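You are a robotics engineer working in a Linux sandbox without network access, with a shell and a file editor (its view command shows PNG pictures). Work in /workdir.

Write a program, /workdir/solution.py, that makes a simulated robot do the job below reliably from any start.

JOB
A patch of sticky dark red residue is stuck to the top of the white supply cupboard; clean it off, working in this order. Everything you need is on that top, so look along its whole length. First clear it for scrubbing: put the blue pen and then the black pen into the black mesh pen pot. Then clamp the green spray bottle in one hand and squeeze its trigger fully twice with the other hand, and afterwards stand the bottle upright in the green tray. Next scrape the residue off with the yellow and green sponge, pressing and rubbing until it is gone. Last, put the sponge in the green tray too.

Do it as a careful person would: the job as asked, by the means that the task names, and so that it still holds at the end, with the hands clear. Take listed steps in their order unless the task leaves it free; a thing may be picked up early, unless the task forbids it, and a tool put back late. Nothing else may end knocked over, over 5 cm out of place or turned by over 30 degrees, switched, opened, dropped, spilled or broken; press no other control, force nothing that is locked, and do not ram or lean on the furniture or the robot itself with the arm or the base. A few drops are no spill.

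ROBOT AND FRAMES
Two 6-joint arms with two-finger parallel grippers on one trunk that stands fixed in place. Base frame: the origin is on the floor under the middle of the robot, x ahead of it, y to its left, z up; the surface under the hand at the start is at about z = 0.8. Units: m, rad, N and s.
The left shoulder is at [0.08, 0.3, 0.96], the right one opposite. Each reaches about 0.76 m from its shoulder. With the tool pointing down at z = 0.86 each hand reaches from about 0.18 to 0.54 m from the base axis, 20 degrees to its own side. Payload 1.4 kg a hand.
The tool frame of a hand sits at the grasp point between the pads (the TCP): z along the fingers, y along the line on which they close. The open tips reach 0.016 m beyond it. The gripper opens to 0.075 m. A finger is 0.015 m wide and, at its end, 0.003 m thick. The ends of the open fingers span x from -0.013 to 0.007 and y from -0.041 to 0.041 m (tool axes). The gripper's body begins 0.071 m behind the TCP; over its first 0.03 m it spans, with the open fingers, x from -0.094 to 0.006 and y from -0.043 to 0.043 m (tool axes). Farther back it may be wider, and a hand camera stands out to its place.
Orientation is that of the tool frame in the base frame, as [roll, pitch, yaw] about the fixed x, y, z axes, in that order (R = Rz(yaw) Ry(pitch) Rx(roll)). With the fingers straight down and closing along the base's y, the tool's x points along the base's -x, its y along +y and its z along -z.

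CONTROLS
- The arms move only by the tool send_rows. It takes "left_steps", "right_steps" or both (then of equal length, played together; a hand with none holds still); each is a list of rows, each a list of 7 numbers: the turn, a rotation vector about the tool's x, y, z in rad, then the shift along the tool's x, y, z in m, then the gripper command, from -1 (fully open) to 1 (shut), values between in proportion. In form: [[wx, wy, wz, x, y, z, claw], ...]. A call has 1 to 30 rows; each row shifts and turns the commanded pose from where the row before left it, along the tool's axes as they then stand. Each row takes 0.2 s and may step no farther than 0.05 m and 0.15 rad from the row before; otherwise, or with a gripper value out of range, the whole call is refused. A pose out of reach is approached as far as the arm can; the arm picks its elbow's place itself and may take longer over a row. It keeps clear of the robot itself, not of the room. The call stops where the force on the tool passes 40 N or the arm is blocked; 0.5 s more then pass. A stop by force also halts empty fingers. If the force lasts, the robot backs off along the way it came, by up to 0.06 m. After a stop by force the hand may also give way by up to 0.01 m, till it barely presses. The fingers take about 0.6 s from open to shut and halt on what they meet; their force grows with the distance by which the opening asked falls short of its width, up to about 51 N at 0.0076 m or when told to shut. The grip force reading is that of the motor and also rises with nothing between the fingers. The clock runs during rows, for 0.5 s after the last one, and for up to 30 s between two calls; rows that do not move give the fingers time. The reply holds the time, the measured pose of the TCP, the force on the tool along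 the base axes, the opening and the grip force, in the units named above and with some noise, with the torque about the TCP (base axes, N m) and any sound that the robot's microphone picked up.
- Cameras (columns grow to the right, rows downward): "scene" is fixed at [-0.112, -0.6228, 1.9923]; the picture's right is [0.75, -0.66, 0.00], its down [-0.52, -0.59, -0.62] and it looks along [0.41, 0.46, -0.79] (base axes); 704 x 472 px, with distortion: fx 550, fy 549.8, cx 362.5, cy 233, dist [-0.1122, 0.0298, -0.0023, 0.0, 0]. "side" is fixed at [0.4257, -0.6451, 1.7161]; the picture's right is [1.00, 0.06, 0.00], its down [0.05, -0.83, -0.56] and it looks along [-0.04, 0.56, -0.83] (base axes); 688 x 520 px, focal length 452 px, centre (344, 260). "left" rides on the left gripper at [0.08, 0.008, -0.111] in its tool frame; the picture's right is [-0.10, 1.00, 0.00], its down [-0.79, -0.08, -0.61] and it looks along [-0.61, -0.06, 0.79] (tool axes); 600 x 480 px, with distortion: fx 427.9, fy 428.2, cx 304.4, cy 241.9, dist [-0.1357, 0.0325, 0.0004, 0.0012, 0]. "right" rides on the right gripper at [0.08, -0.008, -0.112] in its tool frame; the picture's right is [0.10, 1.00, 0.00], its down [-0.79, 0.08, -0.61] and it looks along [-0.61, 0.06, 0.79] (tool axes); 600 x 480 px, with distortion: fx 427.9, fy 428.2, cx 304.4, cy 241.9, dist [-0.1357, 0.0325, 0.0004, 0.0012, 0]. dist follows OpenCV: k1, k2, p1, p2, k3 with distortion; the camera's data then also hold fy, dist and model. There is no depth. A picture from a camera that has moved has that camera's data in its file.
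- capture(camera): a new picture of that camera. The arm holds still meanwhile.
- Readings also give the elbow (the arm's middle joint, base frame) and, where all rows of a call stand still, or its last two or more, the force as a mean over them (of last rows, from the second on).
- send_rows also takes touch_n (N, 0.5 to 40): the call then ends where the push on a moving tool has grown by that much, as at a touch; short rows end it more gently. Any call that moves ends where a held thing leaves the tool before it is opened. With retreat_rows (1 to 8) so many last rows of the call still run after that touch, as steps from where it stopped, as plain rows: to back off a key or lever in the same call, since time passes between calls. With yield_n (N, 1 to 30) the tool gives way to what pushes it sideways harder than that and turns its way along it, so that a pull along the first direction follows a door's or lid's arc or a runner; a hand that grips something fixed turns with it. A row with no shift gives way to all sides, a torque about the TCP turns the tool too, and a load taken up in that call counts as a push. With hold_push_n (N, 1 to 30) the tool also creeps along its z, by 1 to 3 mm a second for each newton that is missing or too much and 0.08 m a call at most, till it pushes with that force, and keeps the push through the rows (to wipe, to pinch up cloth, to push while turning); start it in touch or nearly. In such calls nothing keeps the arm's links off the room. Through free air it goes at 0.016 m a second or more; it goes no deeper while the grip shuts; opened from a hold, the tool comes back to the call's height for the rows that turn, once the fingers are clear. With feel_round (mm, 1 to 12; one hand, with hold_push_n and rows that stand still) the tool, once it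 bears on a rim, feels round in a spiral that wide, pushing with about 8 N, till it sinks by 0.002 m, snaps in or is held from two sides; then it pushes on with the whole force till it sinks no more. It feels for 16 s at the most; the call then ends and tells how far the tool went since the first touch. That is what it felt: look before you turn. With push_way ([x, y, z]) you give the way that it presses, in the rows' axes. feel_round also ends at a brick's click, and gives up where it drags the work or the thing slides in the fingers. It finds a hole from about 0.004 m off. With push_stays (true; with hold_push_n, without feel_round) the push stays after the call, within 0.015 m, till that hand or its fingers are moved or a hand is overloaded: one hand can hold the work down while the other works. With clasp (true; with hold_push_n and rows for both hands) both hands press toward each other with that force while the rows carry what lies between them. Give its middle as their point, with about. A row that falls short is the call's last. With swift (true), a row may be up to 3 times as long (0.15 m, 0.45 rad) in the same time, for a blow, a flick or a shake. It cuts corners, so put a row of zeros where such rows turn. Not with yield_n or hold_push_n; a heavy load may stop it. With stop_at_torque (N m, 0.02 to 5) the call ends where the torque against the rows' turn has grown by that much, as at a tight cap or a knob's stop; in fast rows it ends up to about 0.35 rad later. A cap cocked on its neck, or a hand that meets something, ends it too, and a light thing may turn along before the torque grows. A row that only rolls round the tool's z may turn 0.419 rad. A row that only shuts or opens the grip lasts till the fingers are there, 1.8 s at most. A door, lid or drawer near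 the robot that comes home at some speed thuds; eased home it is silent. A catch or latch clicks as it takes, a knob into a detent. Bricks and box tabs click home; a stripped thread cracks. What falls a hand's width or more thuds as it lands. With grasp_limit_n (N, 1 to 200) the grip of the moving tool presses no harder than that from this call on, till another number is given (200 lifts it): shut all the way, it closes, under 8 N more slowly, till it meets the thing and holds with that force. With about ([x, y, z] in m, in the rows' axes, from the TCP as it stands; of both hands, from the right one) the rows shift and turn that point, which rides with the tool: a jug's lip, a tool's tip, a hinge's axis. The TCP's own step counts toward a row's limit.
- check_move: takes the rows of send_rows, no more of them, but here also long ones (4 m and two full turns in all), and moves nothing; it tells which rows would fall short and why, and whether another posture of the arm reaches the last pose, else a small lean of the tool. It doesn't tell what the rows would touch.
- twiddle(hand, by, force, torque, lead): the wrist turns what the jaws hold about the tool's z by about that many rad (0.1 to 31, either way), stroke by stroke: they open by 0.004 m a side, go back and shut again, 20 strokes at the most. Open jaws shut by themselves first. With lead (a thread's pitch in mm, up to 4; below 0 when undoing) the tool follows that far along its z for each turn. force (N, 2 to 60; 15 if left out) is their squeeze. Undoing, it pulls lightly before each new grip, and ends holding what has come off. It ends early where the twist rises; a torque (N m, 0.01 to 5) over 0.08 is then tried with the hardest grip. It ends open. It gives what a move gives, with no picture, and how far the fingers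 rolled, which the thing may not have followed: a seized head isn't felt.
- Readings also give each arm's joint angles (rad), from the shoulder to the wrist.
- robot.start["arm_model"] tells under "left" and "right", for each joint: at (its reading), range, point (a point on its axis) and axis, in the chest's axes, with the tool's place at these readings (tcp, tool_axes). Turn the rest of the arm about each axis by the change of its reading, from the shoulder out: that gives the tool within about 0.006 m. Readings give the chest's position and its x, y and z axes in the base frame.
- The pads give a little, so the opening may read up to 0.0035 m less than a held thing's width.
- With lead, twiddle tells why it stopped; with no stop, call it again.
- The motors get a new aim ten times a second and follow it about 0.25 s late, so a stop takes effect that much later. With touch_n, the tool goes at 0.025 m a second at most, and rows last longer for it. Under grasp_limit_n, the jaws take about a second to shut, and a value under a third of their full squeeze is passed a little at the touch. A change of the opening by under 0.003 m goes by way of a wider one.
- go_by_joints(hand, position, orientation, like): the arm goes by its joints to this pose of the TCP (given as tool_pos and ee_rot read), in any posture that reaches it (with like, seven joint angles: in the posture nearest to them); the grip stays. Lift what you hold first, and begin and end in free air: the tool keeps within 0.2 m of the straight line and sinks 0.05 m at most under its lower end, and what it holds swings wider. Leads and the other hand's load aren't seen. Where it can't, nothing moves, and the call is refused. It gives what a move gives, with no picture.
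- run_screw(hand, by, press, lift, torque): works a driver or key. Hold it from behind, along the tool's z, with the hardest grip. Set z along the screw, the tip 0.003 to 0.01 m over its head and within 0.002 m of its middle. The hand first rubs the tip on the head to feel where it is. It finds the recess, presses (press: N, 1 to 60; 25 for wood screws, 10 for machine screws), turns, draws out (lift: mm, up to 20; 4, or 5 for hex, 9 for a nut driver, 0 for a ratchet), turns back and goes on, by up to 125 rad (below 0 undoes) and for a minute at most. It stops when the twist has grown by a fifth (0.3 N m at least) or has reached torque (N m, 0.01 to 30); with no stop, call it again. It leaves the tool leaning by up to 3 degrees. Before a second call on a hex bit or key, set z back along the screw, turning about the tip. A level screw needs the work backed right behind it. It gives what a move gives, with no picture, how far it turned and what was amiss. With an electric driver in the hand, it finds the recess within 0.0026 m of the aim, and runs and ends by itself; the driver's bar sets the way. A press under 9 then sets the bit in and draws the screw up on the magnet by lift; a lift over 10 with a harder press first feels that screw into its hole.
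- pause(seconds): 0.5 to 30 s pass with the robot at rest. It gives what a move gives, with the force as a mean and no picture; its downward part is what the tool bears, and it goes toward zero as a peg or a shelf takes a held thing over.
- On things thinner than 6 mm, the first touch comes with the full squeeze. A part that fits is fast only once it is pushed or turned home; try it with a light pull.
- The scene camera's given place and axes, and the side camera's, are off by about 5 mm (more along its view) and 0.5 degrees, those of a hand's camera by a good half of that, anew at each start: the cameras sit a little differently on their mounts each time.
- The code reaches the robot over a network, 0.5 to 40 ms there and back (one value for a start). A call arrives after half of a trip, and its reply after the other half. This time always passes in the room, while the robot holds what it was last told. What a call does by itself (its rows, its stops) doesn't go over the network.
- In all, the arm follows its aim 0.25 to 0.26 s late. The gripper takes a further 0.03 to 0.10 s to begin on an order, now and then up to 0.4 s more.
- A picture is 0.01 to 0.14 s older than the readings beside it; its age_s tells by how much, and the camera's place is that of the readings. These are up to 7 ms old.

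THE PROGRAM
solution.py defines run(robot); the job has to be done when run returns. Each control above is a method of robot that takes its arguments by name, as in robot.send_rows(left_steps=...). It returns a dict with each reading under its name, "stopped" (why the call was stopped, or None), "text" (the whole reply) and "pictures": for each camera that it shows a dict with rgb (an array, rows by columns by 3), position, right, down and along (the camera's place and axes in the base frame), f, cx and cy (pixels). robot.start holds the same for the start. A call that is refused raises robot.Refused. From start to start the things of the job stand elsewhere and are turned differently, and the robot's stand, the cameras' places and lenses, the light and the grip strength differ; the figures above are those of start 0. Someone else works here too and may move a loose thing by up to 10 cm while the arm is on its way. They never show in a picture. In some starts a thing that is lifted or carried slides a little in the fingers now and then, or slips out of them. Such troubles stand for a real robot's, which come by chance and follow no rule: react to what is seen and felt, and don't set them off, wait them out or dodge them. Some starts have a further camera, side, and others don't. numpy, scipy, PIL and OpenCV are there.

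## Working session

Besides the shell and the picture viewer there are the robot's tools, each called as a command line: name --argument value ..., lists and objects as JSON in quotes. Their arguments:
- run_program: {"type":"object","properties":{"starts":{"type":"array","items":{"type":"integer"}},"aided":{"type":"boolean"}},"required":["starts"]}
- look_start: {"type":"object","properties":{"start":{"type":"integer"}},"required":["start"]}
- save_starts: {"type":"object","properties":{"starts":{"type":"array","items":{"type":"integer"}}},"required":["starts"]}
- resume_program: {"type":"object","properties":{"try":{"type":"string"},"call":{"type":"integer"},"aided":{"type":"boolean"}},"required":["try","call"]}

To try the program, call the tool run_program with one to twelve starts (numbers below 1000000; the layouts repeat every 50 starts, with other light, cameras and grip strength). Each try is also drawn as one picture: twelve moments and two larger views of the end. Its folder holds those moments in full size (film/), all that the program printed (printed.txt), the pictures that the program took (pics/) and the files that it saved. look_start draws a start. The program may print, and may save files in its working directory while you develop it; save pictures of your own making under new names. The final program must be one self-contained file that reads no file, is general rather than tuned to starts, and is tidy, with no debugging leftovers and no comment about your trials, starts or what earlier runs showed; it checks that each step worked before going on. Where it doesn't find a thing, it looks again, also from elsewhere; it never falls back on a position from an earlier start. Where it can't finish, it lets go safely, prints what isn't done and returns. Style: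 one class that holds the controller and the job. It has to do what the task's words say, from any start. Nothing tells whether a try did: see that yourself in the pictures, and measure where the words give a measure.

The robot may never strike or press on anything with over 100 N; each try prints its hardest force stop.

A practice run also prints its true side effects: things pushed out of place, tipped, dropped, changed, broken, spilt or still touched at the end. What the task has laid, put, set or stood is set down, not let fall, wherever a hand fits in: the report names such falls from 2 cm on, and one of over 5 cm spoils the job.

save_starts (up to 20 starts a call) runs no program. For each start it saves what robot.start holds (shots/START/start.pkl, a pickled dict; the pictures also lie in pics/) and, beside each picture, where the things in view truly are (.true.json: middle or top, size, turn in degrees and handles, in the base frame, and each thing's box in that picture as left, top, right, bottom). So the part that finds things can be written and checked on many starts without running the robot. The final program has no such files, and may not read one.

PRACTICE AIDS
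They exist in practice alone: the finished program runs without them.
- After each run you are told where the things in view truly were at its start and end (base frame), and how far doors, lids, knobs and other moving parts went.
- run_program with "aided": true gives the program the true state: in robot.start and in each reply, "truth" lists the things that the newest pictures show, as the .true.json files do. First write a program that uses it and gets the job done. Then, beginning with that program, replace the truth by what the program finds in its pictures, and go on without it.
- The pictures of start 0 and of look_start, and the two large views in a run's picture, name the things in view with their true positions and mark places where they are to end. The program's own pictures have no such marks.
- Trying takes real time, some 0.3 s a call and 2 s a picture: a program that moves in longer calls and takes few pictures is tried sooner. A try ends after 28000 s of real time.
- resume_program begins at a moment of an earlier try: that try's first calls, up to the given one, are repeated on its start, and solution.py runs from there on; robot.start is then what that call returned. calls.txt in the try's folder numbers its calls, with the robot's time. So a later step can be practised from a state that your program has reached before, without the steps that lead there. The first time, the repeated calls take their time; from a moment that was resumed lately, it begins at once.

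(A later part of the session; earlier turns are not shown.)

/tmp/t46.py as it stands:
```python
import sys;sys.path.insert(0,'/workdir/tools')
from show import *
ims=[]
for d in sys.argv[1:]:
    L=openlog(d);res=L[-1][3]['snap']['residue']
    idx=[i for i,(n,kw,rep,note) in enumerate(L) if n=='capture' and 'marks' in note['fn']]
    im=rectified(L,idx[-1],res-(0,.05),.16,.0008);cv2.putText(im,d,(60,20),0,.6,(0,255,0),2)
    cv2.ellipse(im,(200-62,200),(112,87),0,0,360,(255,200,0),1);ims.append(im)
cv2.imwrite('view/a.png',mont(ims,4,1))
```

View /workdir/view/a.png

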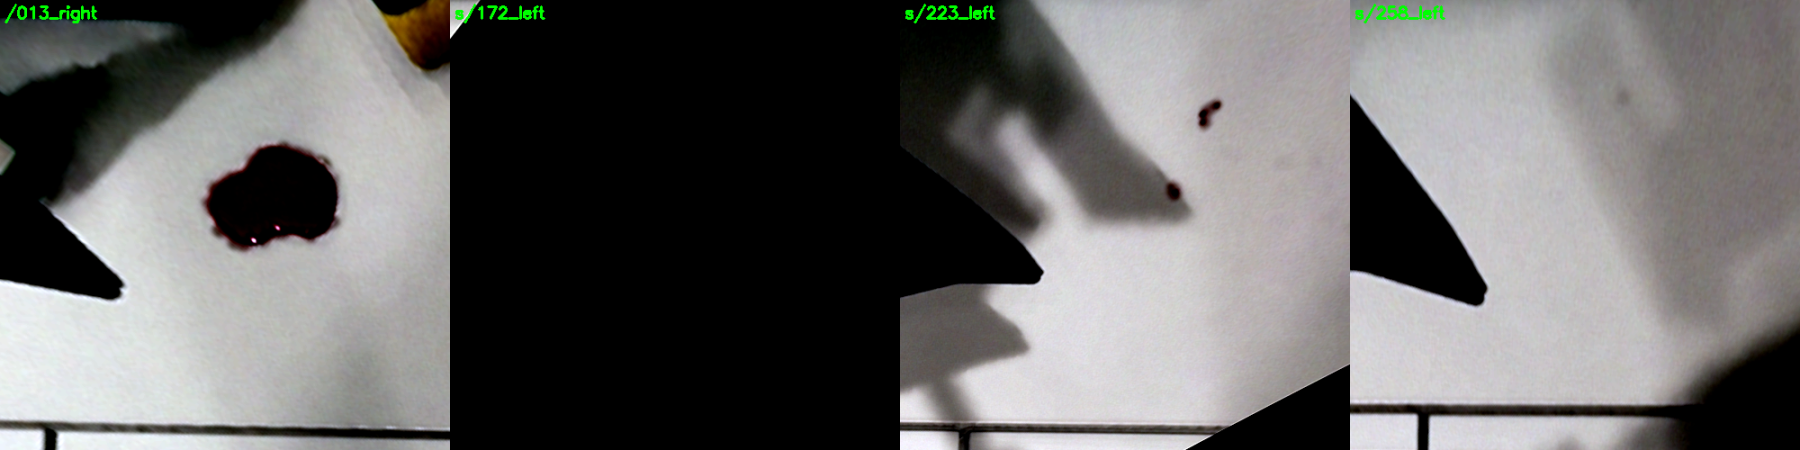

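run_program --starts '[86,88,80,81,82,83,84,85,87,89,112,113]' --aided true

```text
start 86: the program ran to its end; ended at 523 s after 280 calls; force stops 0; side effects: none; picture: runs/047_start86/film.png
truly, at the start (base frame, m): pen middle [0.351, 0.296, 0.805], turned -156.0 degrees; pen pot middle [0.515, 0.249, 0.849], turned -102.0 degrees; pen middle [0.378, 0.068, 0.805], turned -115.0 degrees; small spray bottle middle [0.398, -0.05, 0.912], turned -180.0 degrees; small spray bottle trigger middle [0.429, -0.05, 0.98], turned to -0.0 degrees (shut 0.0, open 20.0); returns tray top [0.57, -0.01, 0.803], turned 0.0 degrees; sponge middle [0.432, -0.331, 0.816]; returns tray middle [0.57, -0.01, 0.825], turned 180.0 degrees; whiteboard wiper middle [0.57, -0.35, 0.814], turned -180.0 degrees; packed tray middle [0.426, 0.55, 0.755], turned -90.0 degrees; right supply cupboard door middle [0.275, -0.249, 0.541], turned to 0.0 degrees (shut 0.0, open 108.0); left supply cupboard door middle [0.275, 0.149, 0.541], turned to 0.0 degrees (shut 0.0, open 108.0)
truly, at the end (base frame, m): pen middle [0.52, 0.248, 0.863], turned 170.0 degrees; pen pot middle [0.515, 0.249, 0.849], turned -102.0 degrees; pen middle [0.523, 0.26, 0.864], turned 166.0 degrees; small spray bottle middle [0.56, 0.056, 0.915], turned -145.0 degrees; small spray bottle trigger middle [0.585, 0.073, 0.983], turned to -0.0 degrees (shut 0.0, open 20.0); returns tray top [0.571, -0.009, 0.803], turned 0.0 degrees; sponge middle [0.582, -0.043, 0.819]; returns tray middle [0.571, -0.009, 0.825], turned 180.0 degrees
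truly, parts that move: small spray bottle trigger turns from 0 (shut) to 20 (open) degrees: -0 at the start, -0 to 20 on the way, -0 at the end; right supply cupboard door turns from 0 (shut) to 108 (open) degrees: 0 at the start, 0 to 0 on the way, 0 at the end; left supply cupboard door turns from 0 (shut) to 108 (open) degrees: 0 at the start, 0 to 0 on the way, 0 at the end
all done
cpu 69

start 88: the program ran to its end; ended at 493 s after 302 calls; force stops 0; side effects: none; picture: runs/047_start88/film.png
truly, at the start (base frame, m): pen middle [0.437, 0.295, 0.805], turned 175.0 degrees; pen pot middle [0.662, 0.314, 0.849], turned -171.0 degrees; pen middle [0.419, 0.182, 0.805], turned 60.0 degrees; small spray bottle middle [0.41, -0.045, 0.912], turned -3.0 degrees; small spray bottle trigger middle [0.379, -0.043, 0.98], turned to -0.0 degrees (shut 0.0, open 20.0); returns tray top [0.622, 0.042, 0.803], turned 170.0 degrees; sponge middle [0.487, -0.302, 0.816]; returns tray middle [0.622, 0.042, 0.825], turned -10.0 degrees; whiteboard wiper middle [0.62, -0.35, 0.814], turned -180.0 degrees; packed tray middle [0.476, 0.55, 0.755], turned -90.0 degrees; right supply cupboard door middle [0.325, -0.249, 0.541], turned to 0.0 degrees (shut 0.0, open 108.0); left supply cupboard door middle [0.325, 0.149, 0.541], turned to 0.0 degrees (shut 0.0, open 108.0)
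truly, at the end (base frame, m): pen middle [0.664, 0.323, 0.862], turned -149.0 degrees; pen pot middle [0.662, 0.314, 0.849], turned -171.0 degrees; pen middle [0.682, 0.315, 0.87], turned 47.0 degrees; small spray bottle middle [0.636, 0.096, 0.915], turned 160.0 degrees; small spray bottle trigger middle [0.665, 0.085, 0.983], turned to -0.0 degrees (shut 0.0, open 20.0); returns tray top [0.622, 0.042, 0.803], turned 170.0 degrees; sponge middle [0.619, -0.001, 0.819]; returns tray middle [0.622, 0.042, 0.825], turned -10.0 degrees
truly, parts that move: small spray bottle trigger turns from 0 (shut) to 20 (open) degrees: -0 at the start, -0 to 20 on the way, -0 at the end; right supply cupboard door turns from 0 (shut) to 108 (open) degrees: 0 at the start, 0 to 0 on the way, 0 at the end; left supply cupboard door turns from 0 (shut) to 108 (open) degrees: 0 at the start, 0 to 0 on the way, 0 at the end
all done
cpu 67

start 80: the program ran to its end; ended at 570 s after 319 calls; force stops 0; side effects: none; picture: runs/047_start80/film.png
truly, at the start (base frame, m): pen middle [0.451, 0.235, 0.805], turned -43.0 degrees; pen pot middle [0.615, 0.145, 0.849], turned -23.0 degrees; pen middle [0.411, 0.034, 0.805], turned 78.0 degrees; small spray bottle middle [0.496, -0.072, 0.912], turned 127.0 degrees; small spray bottle trigger middle [0.515, -0.096, 0.98], turned to -0.0 degrees (shut 0.0, open 20.0); returns tray top [0.67, -0.06, 0.803], turned 0.0 degrees; sponge middle [0.599, -0.287, 0.816]; returns tray middle [0.67, -0.06, 0.825], turned 180.0 degrees; packed tray middle [0.526, 0.5, 0.755], turned -90.0 degrees; whiteboard wiper middle [0.67, -0.4, 0.814], turned -180.0 degrees; right supply cupboard door middle [0.375, -0.299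, 0.541], turned to 0.0 degrees (shut 0.0, open 108.0); left supply cupboard door middle [0.375, 0.099, 0.541], turned to 0.0 degrees (shut 0.0, open 108.0)
truly, at the end (base frame, m): pen middle [0.621, 0.151, 0.864], turned 0.0 degrees; pen pot middle [0.615, 0.145, 0.849], turned -23.0 degrees; pen middle [0.634, 0.135, 0.87], turned 24.0 degrees; small spray bottle middle [0.664, 0.0, 0.915], turned 149.0 degrees; small spray bottle trigger middle [0.69, -0.016, 0.983], turned to -0.0 degrees (shut 0.0, open 20.0); returns tray top [0.67, -0.06, 0.803], turned 0.0 degrees; sponge middle [0.672, -0.109, 0.819]; returns tray middle [0.67, -0.06, 0.825], turned 180.0 degrees
truly, parts that move: small spray bottle trigger turns from 0 (shut) to 20 (open) degrees: -0 at the start, -0 to 20 on the way, -0 at the end; right supply cupboard door turns from 0 (shut) to 108 (open) degrees: 0 at the start, 0 to 0 on the way, 0 at the end; left supply cupboard door turns from 0 (shut) to 108 (open) degrees: 0 at the start, 0 to 0 on the way, 0 at the end
setback: the blue pen slipped out of the fingers
setback: the black pen has turned in the fingers
all done
cpu 72

start 81: the program ran to its end; ended at 517 s after 297 calls; force stops 0; side effects: none; picture: runs/047_start81/film.png
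truly, at the start (base frame, m): pen middle [0.449, 0.139, 0.805], turned 170.0 degrees; pen pot middle [0.737, 0.226, 0.849], turned -104.0 degrees; pen middle [0.484, -0.011, 0.805], turned 3.0 degrees; small spray bottle middle [0.492, -0.089, 0.912], turned 162.0 degrees; small spray bottle trigger middle [0.521, -0.098, 0.98], turned to -0.0 degrees (shut 0.0, open 20.0); returns tray top [0.67, -0.06, 0.803], turned 0.0 degrees; sponge middle [0.451, -0.377, 0.816]; returns tray middle [0.67, -0.06, 0.825], turned 180.0 degrees; packed tray middle [0.526, 0.5, 0.755], turned -90.0 degrees; whiteboard wiper middle [0.67, -0.4, 0.814], turned -180.0 degrees; right supply cupboard door middle [0.375, -0.299, 0.541], turned to 0.0 degrees (shut 0.0, open 108.0); left supply cupboard door middle [0.375, 0.099, 0.541], turned to 0.0 degrees (shut 0.0, open 108.0)
truly, at the end (base frame, m): pen middle [0.742, 0.224, 0.862], turned 138.0 degrees; pen pot middle [0.737, 0.226, 0.849], turned -104.0 degrees; pen middle [0.735, 0.211, 0.865], turned -31.0 degrees; small spray bottle middle [0.661, 0.0, 0.915], turned -147.0 degrees; small spray bottle trigger middle [0.686, 0.017, 0.983], turned to -0.0 degrees (shut 0.0, open 20.0); returns tray top [0.67, -0.06, 0.803], turned 0.0 degrees; sponge middle [0.668, -0.107, 0.819]; returns tray middle [0.67, -0.06, 0.825], turned 180.0 degrees
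truly, parts that move: small spray bottle trigger turns from 0 (shut) to 20 (open) degrees: -0 at the start, -0 to 20 on the way, -0 at the end; right supply cupboard door turns from 0 (shut) to 108 (open) degrees: 0 at the start, 0 to 0 on the way, 0 at the end; left supply cupboard door turns from 0 (shut) to 108 (open) degrees: 0 at the start, 0 to 0 on the way, 0 at the end
setback: the black pen has moved
all done
cpu 71

start 82: the program ran to its end; ended at 552 s after 312 calls; force stops 0; side effects: none; picture: runs/047_start82/film.png
truly, at the start (base frame, m): pen middle [0.339, 0.373, 0.805], turned 157.0 degrees; pen pot middle [0.57, 0.313, 0.849], turned -165.0 degrees; pen middle [0.355, 0.206, 0.805], turned -13.0 degrees; small spray bottle middle [0.419, 0.099, 0.912], turned -100.0 degrees; small spray bottle trigger middle [0.425, 0.13, 0.98], turned to -0.0 degrees (shut 0.0, open 20.0); returns tray top [0.593, 0.057, 0.803], turned 178.0 degrees; sponge middle [0.391, -0.315, 0.816]; returns tray middle [0.593, 0.057, 0.825], turned -2.0 degrees; whiteboard wiper middle [0.57, -0.3, 0.814], turned -180.0 degrees; packed tray middle [0.426, 0.6, 0.755], turned -90.0 degrees; right supply cupboard door middle [0.275, -0.199, 0.541], turned to 0.0 degrees (shut 0.0, open 108.0); left supply cupboard door middle [0.275, 0.199, 0.541], turned to 0.0 degrees (shut 0.0, open 108.0)
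truly, at the end (base frame, m): pen middle [0.577, 0.316, 0.863], turned 159.0 degrees; pen pot middle [0.57, 0.313, 0.849], turned -165.0 degrees; pen middle [0.589, 0.293, 0.873], turned 13.0 degrees; small spray bottle middle [0.577, 0.128, 0.915], turned -141.0 degrees; small spray bottle trigger middle [0.601, 0.147, 0.983], turned to -0.0 degrees (shut 0.0, open 20.0); returns tray top [0.594, 0.057, 0.803], turned 178.0 degrees; sponge middle [0.607, 0.018, 0.819]; returns tray middle [0.594, 0.057, 0.825], turned -2.0 degrees
truly, parts that move: small spray bottle trigger turns from 0 (shut) to 20 (open) degrees: -0 at the start, -0 to 20 on the way, -0 at the end; right supply cupboard door turns from 0 (shut) to 108 (open) degrees: 0 at the start, 0 to 0 on the way, 0 at the end; left supply cupboard door turns from 0 (shut) to 108 (open) degrees: 0 at the start, 0 to 0 on the way, 0 at the end
all done
cpu 64

start 83: the program ran to its end; ended at 472 s after 255 calls; force stops 0; side effects: none; picture: runs/047_start83/film.png
truly, at the start (base frame, m): pen middle [0.394, 0.228, 0.805], turned 99.0 degrees; pen pot middle [0.588, 0.202, 0.849], turned -65.0 degrees; pen middle [0.385, 0.098, 0.805], turned 156.0 degrees; small spray bottle middle [0.39, -0.081, 0.912], turned -180.0 degrees; small spray bottle trigger middle [0.421, -0.081, 0.98], turned to -0.0 degrees (shut 0.0, open 20.0); returns tray top [0.57, -0.06, 0.803], turned 0.0 degrees; sponge middle [0.508, -0.279, 0.816]; returns tray middle [0.57, -0.06, 0.825], turned 180.0 degrees; whiteboard wiper middle [0.57, -0.4, 0.814], turned -180.0 degrees; packed tray middle [0.426, 0.5, 0.755], turned -90.0 degrees; right supply cupboard door middle [0.275, -0.299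, 0.541], turned to 0.0 degrees (shut 0.0, open 108.0); left supply cupboard door middle [0.275, 0.099, 0.541], turned to 0.0 degrees (shut 0.0, open 108.0)
truly, at the end (base frame, m): pen middle [0.593, 0.194, 0.863], turned -17.0 degrees; pen pot middle [0.588, 0.202, 0.849], turned -65.0 degrees; pen middle [0.596, 0.209, 0.863], turned 157.0 degrees; small spray bottle middle [0.572, 0.008, 0.915], turned -157.0 degrees; small spray bottle trigger middle [0.6, 0.02, 0.983], turned to -0.0 degrees (shut 0.0, open 20.0); returns tray top [0.571, -0.06, 0.803], turned 0.0 degrees; sponge middle [0.571, -0.109, 0.819]; returns tray middle [0.571, -0.06, 0.825], turned 180.0 degrees
truly, parts that move: small spray bottle trigger turns from 0 (shut) to 20 (open) degrees: -0 at the start, -0 to 20 on the way, -0 at the end; right supply cupboard door turns from 0 (shut) to 108 (open) degrees: 0 at the start, 0 to 0 on the way, 0 at the end; left supply cupboard door turns from 0 (shut) to 108 (open) degrees: 0 at the start, 0 to 0 on the way, 0 at the end
all done
cpu 79

start 84: the program ran to its end; ended at 559 s after 311 calls; force stops 0; side effects: none; picture: runs/047_start84/film.png
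truly, at the start (base frame, m): pen middle [0.418, 0.281, 0.805], turned -102.0 degrees; pen pot middle [0.571, 0.211, 0.849], turned 132.0 degrees; pen middle [0.339, 0.134, 0.805], turned -7.0 degrees; small spray bottle middle [0.37, -0.032, 0.912], turned -151.0 degrees; small spray bottle trigger middle [0.397, -0.017, 0.98], turned to -0.0 degrees (shut 0.0, open 20.0); returns tray top [0.573, -0.066, 0.803], turned -10.0 degrees; sponge middle [0.386, -0.334, 0.816]; returns tray middle [0.573, -0.066, 0.825], turned 170.0 degrees; whiteboard wiper middle [0.57, -0.35, 0.814], turned -180.0 degrees; packed tray middle [0.426, 0.55, 0.755], turned -90.0 degrees; right supply cupboard door middle [0.275, -0.249, 0.541], turned to 0.0 degrees (shut 0.0, open 108.0); left supply cupboard door middle [0.275, 0.149, 0.541], turned to 0.0 degrees (shut 0.0, open 108.0)
truly, at the end (base frame, m): pen middle [0.591, 0.201, 0.871], turned -14.0 degrees; pen pot middle [0.571, 0.211, 0.849], turned 132.0 degrees; pen middle [0.593, 0.214, 0.871], turned -28.0 degrees; small spray bottle middle [0.574, -0.002, 0.915], turned -160.0 degrees; small spray bottle trigger middle [0.603, 0.008, 0.983], turned to -0.0 degrees (shut 0.0, open 20.0); returns tray top [0.574, -0.065, 0.803], turned -10.0 degrees; sponge middle [0.593, -0.1, 0.819]; returns tray middle [0.574, -0.065, 0.825], turned 170.0 degrees
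truly, parts that move: small spray bottle trigger turns from 0 (shut) to 20 (open) degrees: -0 at the start, -0 to 20 on the way, -0 at the end; right supply cupboard door turns from 0 (shut) to 108 (open) degrees: 0 at the start, 0 to 0 on the way, 0 at the end; left supply cupboard door turns from 0 (shut) to 108 (open) degrees: 0 at the start, 0 to 0 on the way, 0 at the end
all done
cpu 71

start 85: the program ran to its end; ended at 549 s after 316 calls; force stops 0; side effects: none; picture: runs/047_start85/film.png
truly, at the start (base frame, m): pen middle [0.458, 0.193, 0.805], turned -53.0 degrees; pen pot middle [0.733, 0.221, 0.849], turned -95.0 degrees; pen middle [0.444, 0.011, 0.805], turned -31.0 degrees; small spray bottle middle [0.498, -0.1, 0.912], turned -180.0 degrees; small spray bottle trigger middle [0.529, -0.1, 0.98], turned to -0.0 degrees (shut 0.0, open 20.0); returns tray top [0.691, -0.025, 0.803], turned 0.0 degrees; sponge middle [0.51, -0.334, 0.816]; returns tray middle [0.691, -0.025, 0.825], turned -180.0 degrees; packed tray middle [0.526, 0.5, 0.755], turned -90.0 degrees; whiteboard wiper middle [0.67, -0.4, 0.814], turned -180.0 degrees; right supply cupboard door middle [0.375, -0.299, 0.541], turned to 0.0 degrees (shut 0.0, open 108.0); left supply cupboard door middle [0.375, 0.099, 0.541], turned to 0.0 degrees (shut 0.0, open 108.0)
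truly, at the end (base frame, m): pen middle [0.737, 0.211, 0.863], turned -20.0 degrees; pen pot middle [0.733, 0.221, 0.849], turned -95.0 degrees; pen middle [0.74, 0.226, 0.863], turned 153.0 degrees; small spray bottle middle [0.679, 0.038, 0.915], turned -158.0 degrees; small spray bottle trigger middle [0.708, 0.049, 0.983], turned to -0.0 degrees (shut 0.0, open 20.0); returns tray top [0.692, -0.025, 0.803], turned 0.0 degrees; sponge middle [0.695, -0.074, 0.819]; returns tray middle [0.692, -0.025, 0.825], turned -180.0 degrees
truly, parts that move: small spray bottle trigger turns from 0 (shut) to 20 (open) degrees: -0 at the start, -0 to 20 on the way, -0 at the end; right supply cupboard door turns from 0 (shut) to 108 (open) degrees: 0 at the start, 0 to 0 on the way, 0 at the end; left supply cupboard door turns from 0 (shut) to 108 (open) degrees: 0 at the start, 0 to 0 on the way, 0 at the end
all done
cpu 75

start 87: the program ran to its end; ended at 521 s after 297 calls; force stops 0; side effects: none; picture: runs/047_start87/film.png
truly, at the start (base frame, m): pen middle [0.467, 0.259, 0.805], turned -23.0 degrees; pen pot middle [0.637, 0.259, 0.849], turned 49.0 degrees; pen middle [0.413, 0.12, 0.805], turned -65.0 degrees; small spray bottle middle [0.448, 0.0, 0.912], turned -180.0 degrees; small spray bottle trigger middle [0.479, 0.0, 0.98], turned to -0.0 degrees (shut 0.0, open 20.0); returns tray top [0.62, 0.04, 0.803], turned 0.0 degrees; sponge middle [0.557, -0.22, 0.816]; returns tray middle [0.62, 0.04, 0.825], turned 180.0 degrees; whiteboard wiper middle [0.62, -0.3, 0.814], turned -180.0 degrees; packed tray middle [0.476, 0.6, 0.755], turned -90.0 degrees; left supply cupboard door middle [0.325, 0.199, 0.541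], turned to 0.0 degrees (shut 0.0, open 108.0); right supply cupboard door middle [0.325, -0.199, 0.541], turned to 0.0 degrees (shut 0.0, open 108.0)
truly, at the end (base frame, m): pen middle [0.652, 0.247, 0.869], turned -36.0 degrees; pen pot middle [0.637, 0.259, 0.849], turned 49.0 degrees; pen middle [0.646, 0.236, 0.873], turned -19.0 degrees; small spray bottle middle [0.619, 0.101, 0.915], turned 159.0 degrees; small spray bottle trigger middle [0.648, 0.09, 0.983], turned to -0.0 degrees (shut 0.0, open 20.0); returns tray top [0.621, 0.04, 0.803], turned 0.0 degrees; sponge middle [0.623, -0.005, 0.819]; returns tray middle [0.621, 0.04, 0.825], turned 180.0 degrees
truly, parts that move: small spray bottle trigger turns from 0 (shut) to 20 (open) degrees: -0 at the start, -0 to 20 on the way, -0 at the end; left supply cupboard door turns from 0 (shut) to 108 (open) degrees: 0 at the start, 0 to 0 on the way, 0 at the end; right supply cupboard door turns from 0 (shut) to 108 (open) degrees: 0 at the start, 0 to 0 on the way, 0 at the end
setback: the black pen has moved
all done
cpu 79

start 89: the program ran to its end; ended at 627 s after 351 calls; force stops 0; side effects: none; picture: runs/047_start89/film.png
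truly, at the start (base frame, m): pen middle [0.385, 0.296, 0.805], turned 45.0 degrees; pen pot middle [0.602, 0.238, 0.849], turned 158.0 degrees; pen middle [0.379, 0.097, 0.805], turned 51.0 degrees; small spray bottle middle [0.416, -0.036, 0.912], turned -174.0 degrees; small spray bottle trigger middle [0.447, -0.033, 0.98], turned to -0.0 degrees (shut 0.0, open 20.0); returns tray top [0.62, -0.01, 0.803], turned 0.0 degrees; sponge middle [0.392, -0.281, 0.816]; returns tray middle [0.62, -0.01, 0.825], turned 180.0 degrees; whiteboard wiper middle [0.62, -0.35, 0.814], turned -180.0 degrees; packed tray middle [0.476, 0.55, 0.755], turned -90.0 degrees; right supply cupboard door middle [0.325, -0.249, 0.541], turned to 0.0 degrees (shut 0.0, open 108.0); left supply cupboard door middle [0.325, 0.149, 0.541], turned to 0.0 degrees (shut 0.0, open 108.0)
truly, at the end (base frame, m): pen middle [0.607, 0.231, 0.863], turned -16.0 degrees; pen pot middle [0.602, 0.238, 0.849], turned 158.0 degrees; pen middle [0.612, 0.243, 0.863], turned -21.0 degrees; small spray bottle middle [0.619, 0.047, 0.915], turned 157.0 degrees; small spray bottle trigger middle [0.647, 0.034, 0.983], turned to -0.0 degrees (shut 0.0, open 20.0); returns tray top [0.62, -0.01, 0.803], turned 0.0 degrees; sponge middle [0.61, -0.066, 0.819]; returns tray middle [0.62, -0.01, 0.825], turned 180.0 degrees
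truly, parts that move: small spray bottle trigger turns from 0 (shut) to 20 (open) degrees: -0 at the start, -0 to 20 on the way, -0 at the end; right supply cupboard door turns from 0 (shut) to 108 (open) degrees: 0 at the start, 0 to 0 on the way, 0 at the end; left supply cupboard door turns from 0 (shut) to 108 (open) degrees: 0 at the start, 0 to 0 on the way, 0 at the end
setback: the blue pen is not seen at its place
all done
cpu 80

start 112: the program ran to its end; ended at 495 s after 278 calls; force stops 0; side effects: none; picture: runs/047_start112/film.png
truly, at the start (base frame, m): pen middle [0.474, 0.25, 0.805], turned -105.0 degrees; pen pot middle [0.656, 0.184, 0.849], turned -55.0 degrees; pen middle [0.397, 0.005, 0.805], turned -47.0 degrees; small spray bottle middle [0.448, -0.1, 0.912], turned -180.0 degrees; small spray bottle trigger middle [0.479, -0.1, 0.98], turned to -0.0 degrees (shut 0.0, open 20.0); returns tray top [0.62, -0.06, 0.803], turned 0.0 degrees; sponge middle [0.489, -0.414, 0.816]; returns tray middle [0.62, -0.06, 0.825], turned 180.0 degrees; whiteboard wiper middle [0.62, -0.4, 0.814], turned -180.0 degrees; packed tray middle [0.476, 0.5, 0.755], turned -90.0 degrees; right supply cupboard door middle [0.325, -0.299, 0.541], turned to 0.0 degrees (shut 0.0, open 108.0); left supply cupboard door middle [0.325, 0.099, 0.541], turned to 0.0 degrees (shut 0.0, open 108.0)
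truly, at the end (base frame, m): pen middle [0.671, 0.166, 0.872], turned -46.0 degrees; pen pot middle [0.656, 0.184, 0.849], turned -55.0 degrees; pen middle [0.675, 0.178, 0.869], turned -42.0 degrees; small spray bottle middle [0.612, 0.007, 0.915], turned -149.0 degrees; small spray bottle trigger middle [0.638, 0.023, 0.983], turned to -0.0 degrees (shut 0.0, open 20.0); returns tray top [0.62, -0.06, 0.803], turned 0.0 degrees; sponge middle [0.633, -0.105, 0.819]; returns tray middle [0.62, -0.06, 0.825], turned 180.0 degrees
truly, parts that move: small spray bottle trigger turns from 0 (shut) to 20 (open) degrees: -0 at the start, -0 to 20 on the way, -0 at the end; right supply cupboard door turns from 0 (shut) to 108 (open) degrees: 0 at the start, 0 to 0 on the way, 0 at the end; left supply cupboard door turns from 0 (shut) to 108 (open) degrees: 0 at the start, 0 to 0 on the way, 0 at the end
all done
cpu 77

start 113: the program ran to its end; ended at 420 s after 248 calls; force stops 0; side effects: none; picture: runs/047_start113/film.png
truly, at the start (base frame, m): pen middle [0.507, 0.2, 0.805], turned 176.0 degrees; pen pot middle [0.673, 0.183, 0.849], turned -85.0 degrees; pen middle [0.474, 0.056, 0.805], turned 35.0 degrees; small spray bottle middle [0.5, -0.033, 0.912], turned 175.0 degrees; small spray bottle trigger middle [0.531, -0.035, 0.98], turned to -0.0 degrees (shut 0.0, open 20.0); returns tray top [0.67, -0.01, 0.803], turned 0.0 degrees; sponge middle [0.467, -0.337, 0.816]; returns tray middle [0.67, -0.01, 0.825], turned 180.0 degrees; whiteboard wiper middle [0.67, -0.35, 0.814], turned -180.0 degrees; packed tray middle [0.526, 0.55, 0.755], turned -90.0 degrees; right supply cupboard door middle [0.375, -0.249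, 0.541], turned to 0.0 degrees (shut 0.0, open 108.0); left supply cupboard door middle [0.375, 0.149, 0.541], turned to 0.0 degrees (shut 0.0, open 108.0)
truly, at the end (base frame, m): pen middle [0.677, 0.189, 0.862], turned -172.0 degrees; pen pot middle [0.673, 0.183, 0.849], turned -85.0 degrees; pen middle [0.687, 0.17, 0.866], turned -149.0 degrees; small spray bottle middle [0.671, 0.045, 0.915], turned 150.0 degrees; small spray bottle trigger middle [0.698, 0.03, 0.983], turned to -0.0 degrees (shut 0.0, open 20.0); returns tray top [0.67, -0.01, 0.803], turned 0.0 degrees; sponge middle [0.669, -0.053, 0.819]; returns tray middle [0.67, -0.01, 0.825], turned 180.0 degrees
truly, parts that move: small spray bottle trigger turns from 0 (shut) to 20 (open) degrees: -0 at the start, -0 to 20 on the way, -0 at the end; right supply cupboard door turns from 0 (shut) to 108 (open) degrees: 0 at the start, 0 to 0 on the way, 0 at the end; left supply cupboard door turns from 0 (shut) to 108 (open) degrees: 0 at the start, 0 to 0 on the way, 0 at the end
all done
cpu 62
```

```bash
cd /workdir; for s in 86 88 80 81 82 83 84 85 87 89 112 113; do echo "== $s: $(grep -E 'clings|squeeze' runs/047_start$s/notes.txt | cut -d: -f2 | tr '\n' ';') marks: $(grep marks runs/047_start$s/notes.txt | awk '{printf "%s ", $3}')"; done; OMP_NUM_THREADS=1 python3 /tmp/t46.py 047:86 047:88 047:80 047:81 047:82 047:83 047:84 047:85 047:87 047:89 047:112 047:113; python3 -c "
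import cv2;im=cv2.imread('view/a.png');cv2.imwrite('view/a.png',cv2.resize(im,None,fx=.8,fy=.8,interpolation=cv2.INTER_AREA))"
```

```text
== 86:  squeeze 0.0524 True; squeeze 0.0524 True; clings 1.002; marks: 179 28 0 
== 88:  squeeze 0.0523 True; squeeze 0.0526 True; clings 0.988; marks: 84 84 0 0 
== 80:  squeeze 0.0522 True; squeeze 0.0522 True; clings 0.467; marks: 377 535 29 0 
== 81:  squeeze 0.051 True; squeeze 0.0515 True; clings 0.9897; marks: 189 135 0 0 
== 82:  squeeze 0.0522 True; squeeze 0.0522 True; clings 0.3623; marks: 381 95 134 15 0 
== 83:  squeeze 0.0522 True; squeeze 0.052 True; clings 1.001; marks: 33 46 0 0 
== 84:  squeeze 0.0525 True; squeeze 0.0526 True; clings 0.9925; marks: 479 84 94 17 0 
== 85:  squeeze 0.0523 True; squeeze 0.0524 True; clings 0.9611; marks: 98 183 17 17 0 
== 87:  squeeze 0.0526 True; squeeze 0.0528 True; clings 0.9828; marks: 300 80 0 
== 89:  squeeze 0.0522 True; squeeze 0.0523 True; clings 0.9913; marks: 252 31 46 34 0 0 
== 112:  squeeze 0.0529 True; squeeze 0.0527 True; clings 1; marks: 38 0 
== 113:  squeeze 0.0525 True; squeeze 0.0524 True; clings 0.9744; marks: 20 0 0 
```

View /workdir/view/a.png

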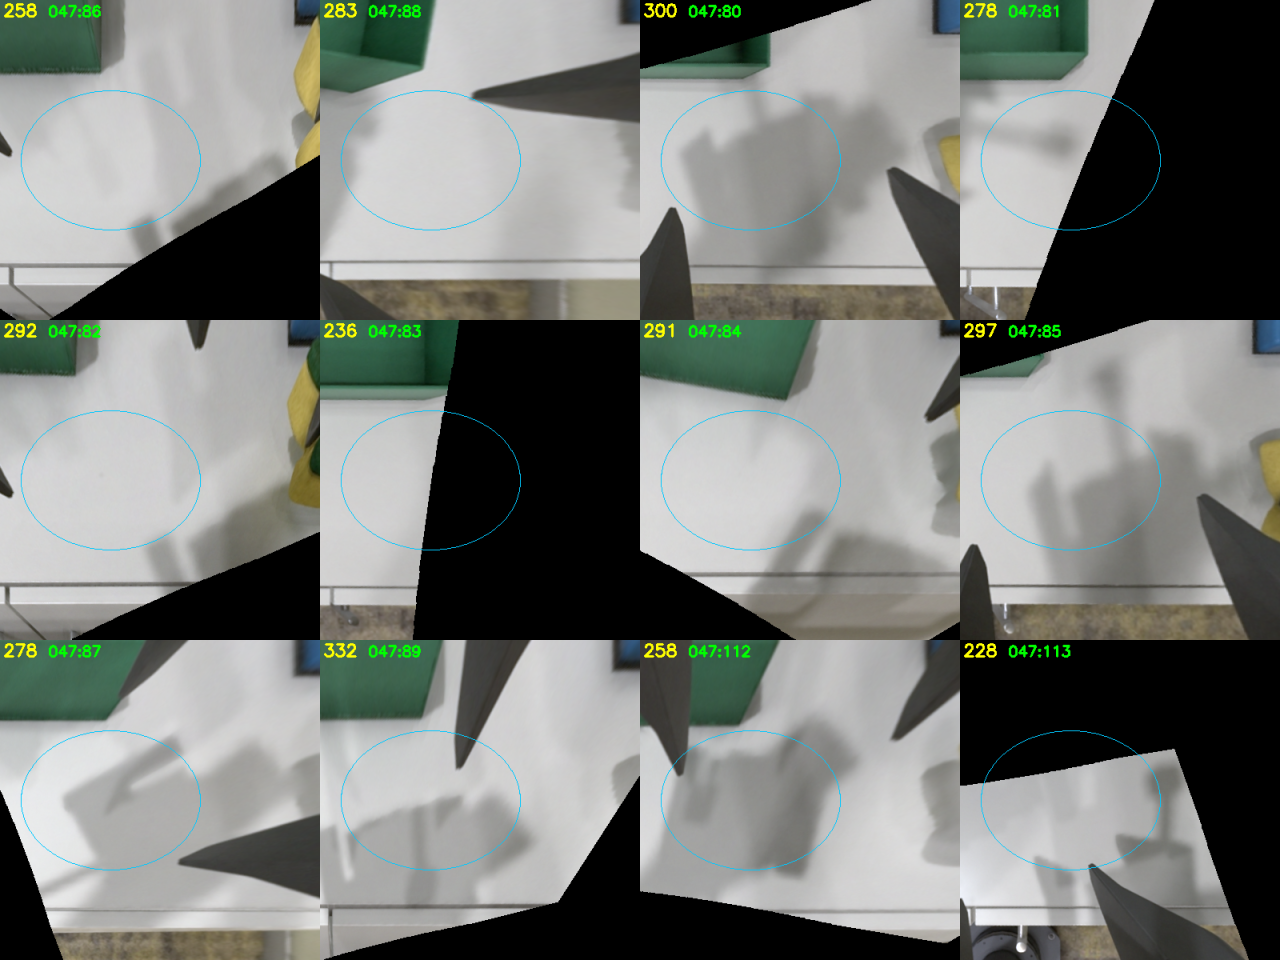

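```bash
cd /workdir; ls; ls src tools; wc -l src/*; cat tools/build.sh
```

```text
__pycache__
pics
runs
shots
solution.py
src
start0
tools
view
src:
a_head.py
b_see.py
c_move.py
d_job.py
e_run.py
z_dev.py

tools:
base.py
build.sh
coll.py
dv.py
ed.py
evalu.py
exp1.py
exp2.py
exp3.py
exp4.py
exp5.py
exp6.py
fit2.py
fit3.py
fitcam.py
kin.py
ksim.py
mk6.py
mont.py
rect.py
replay.py
show.py
showlog.py
x_a.py
x_all.py
x_b.py
x_bottle.py
x_c.py
x_pen.py
x_pens.py
x_res.py
x_sp.py
x_sponge.py
x_survey.py
  428 src/a_head.py
  348 src/b_see.py
  258 src/c_move.py
  655 src/d_job.py
    4 src/e_run.py
   46 src/z_dev.py
 1739 total
#!/bin/bash
cd /workdir
if [ "$1" = final ]; then cat src/[a-y]_*.py | grep -vE '^\s+note\(' > solution.py; else cat src/[a-y]_*.py src/z_dev.py $1 > solution.py; fi
python3 -m py_compile solution.py
```

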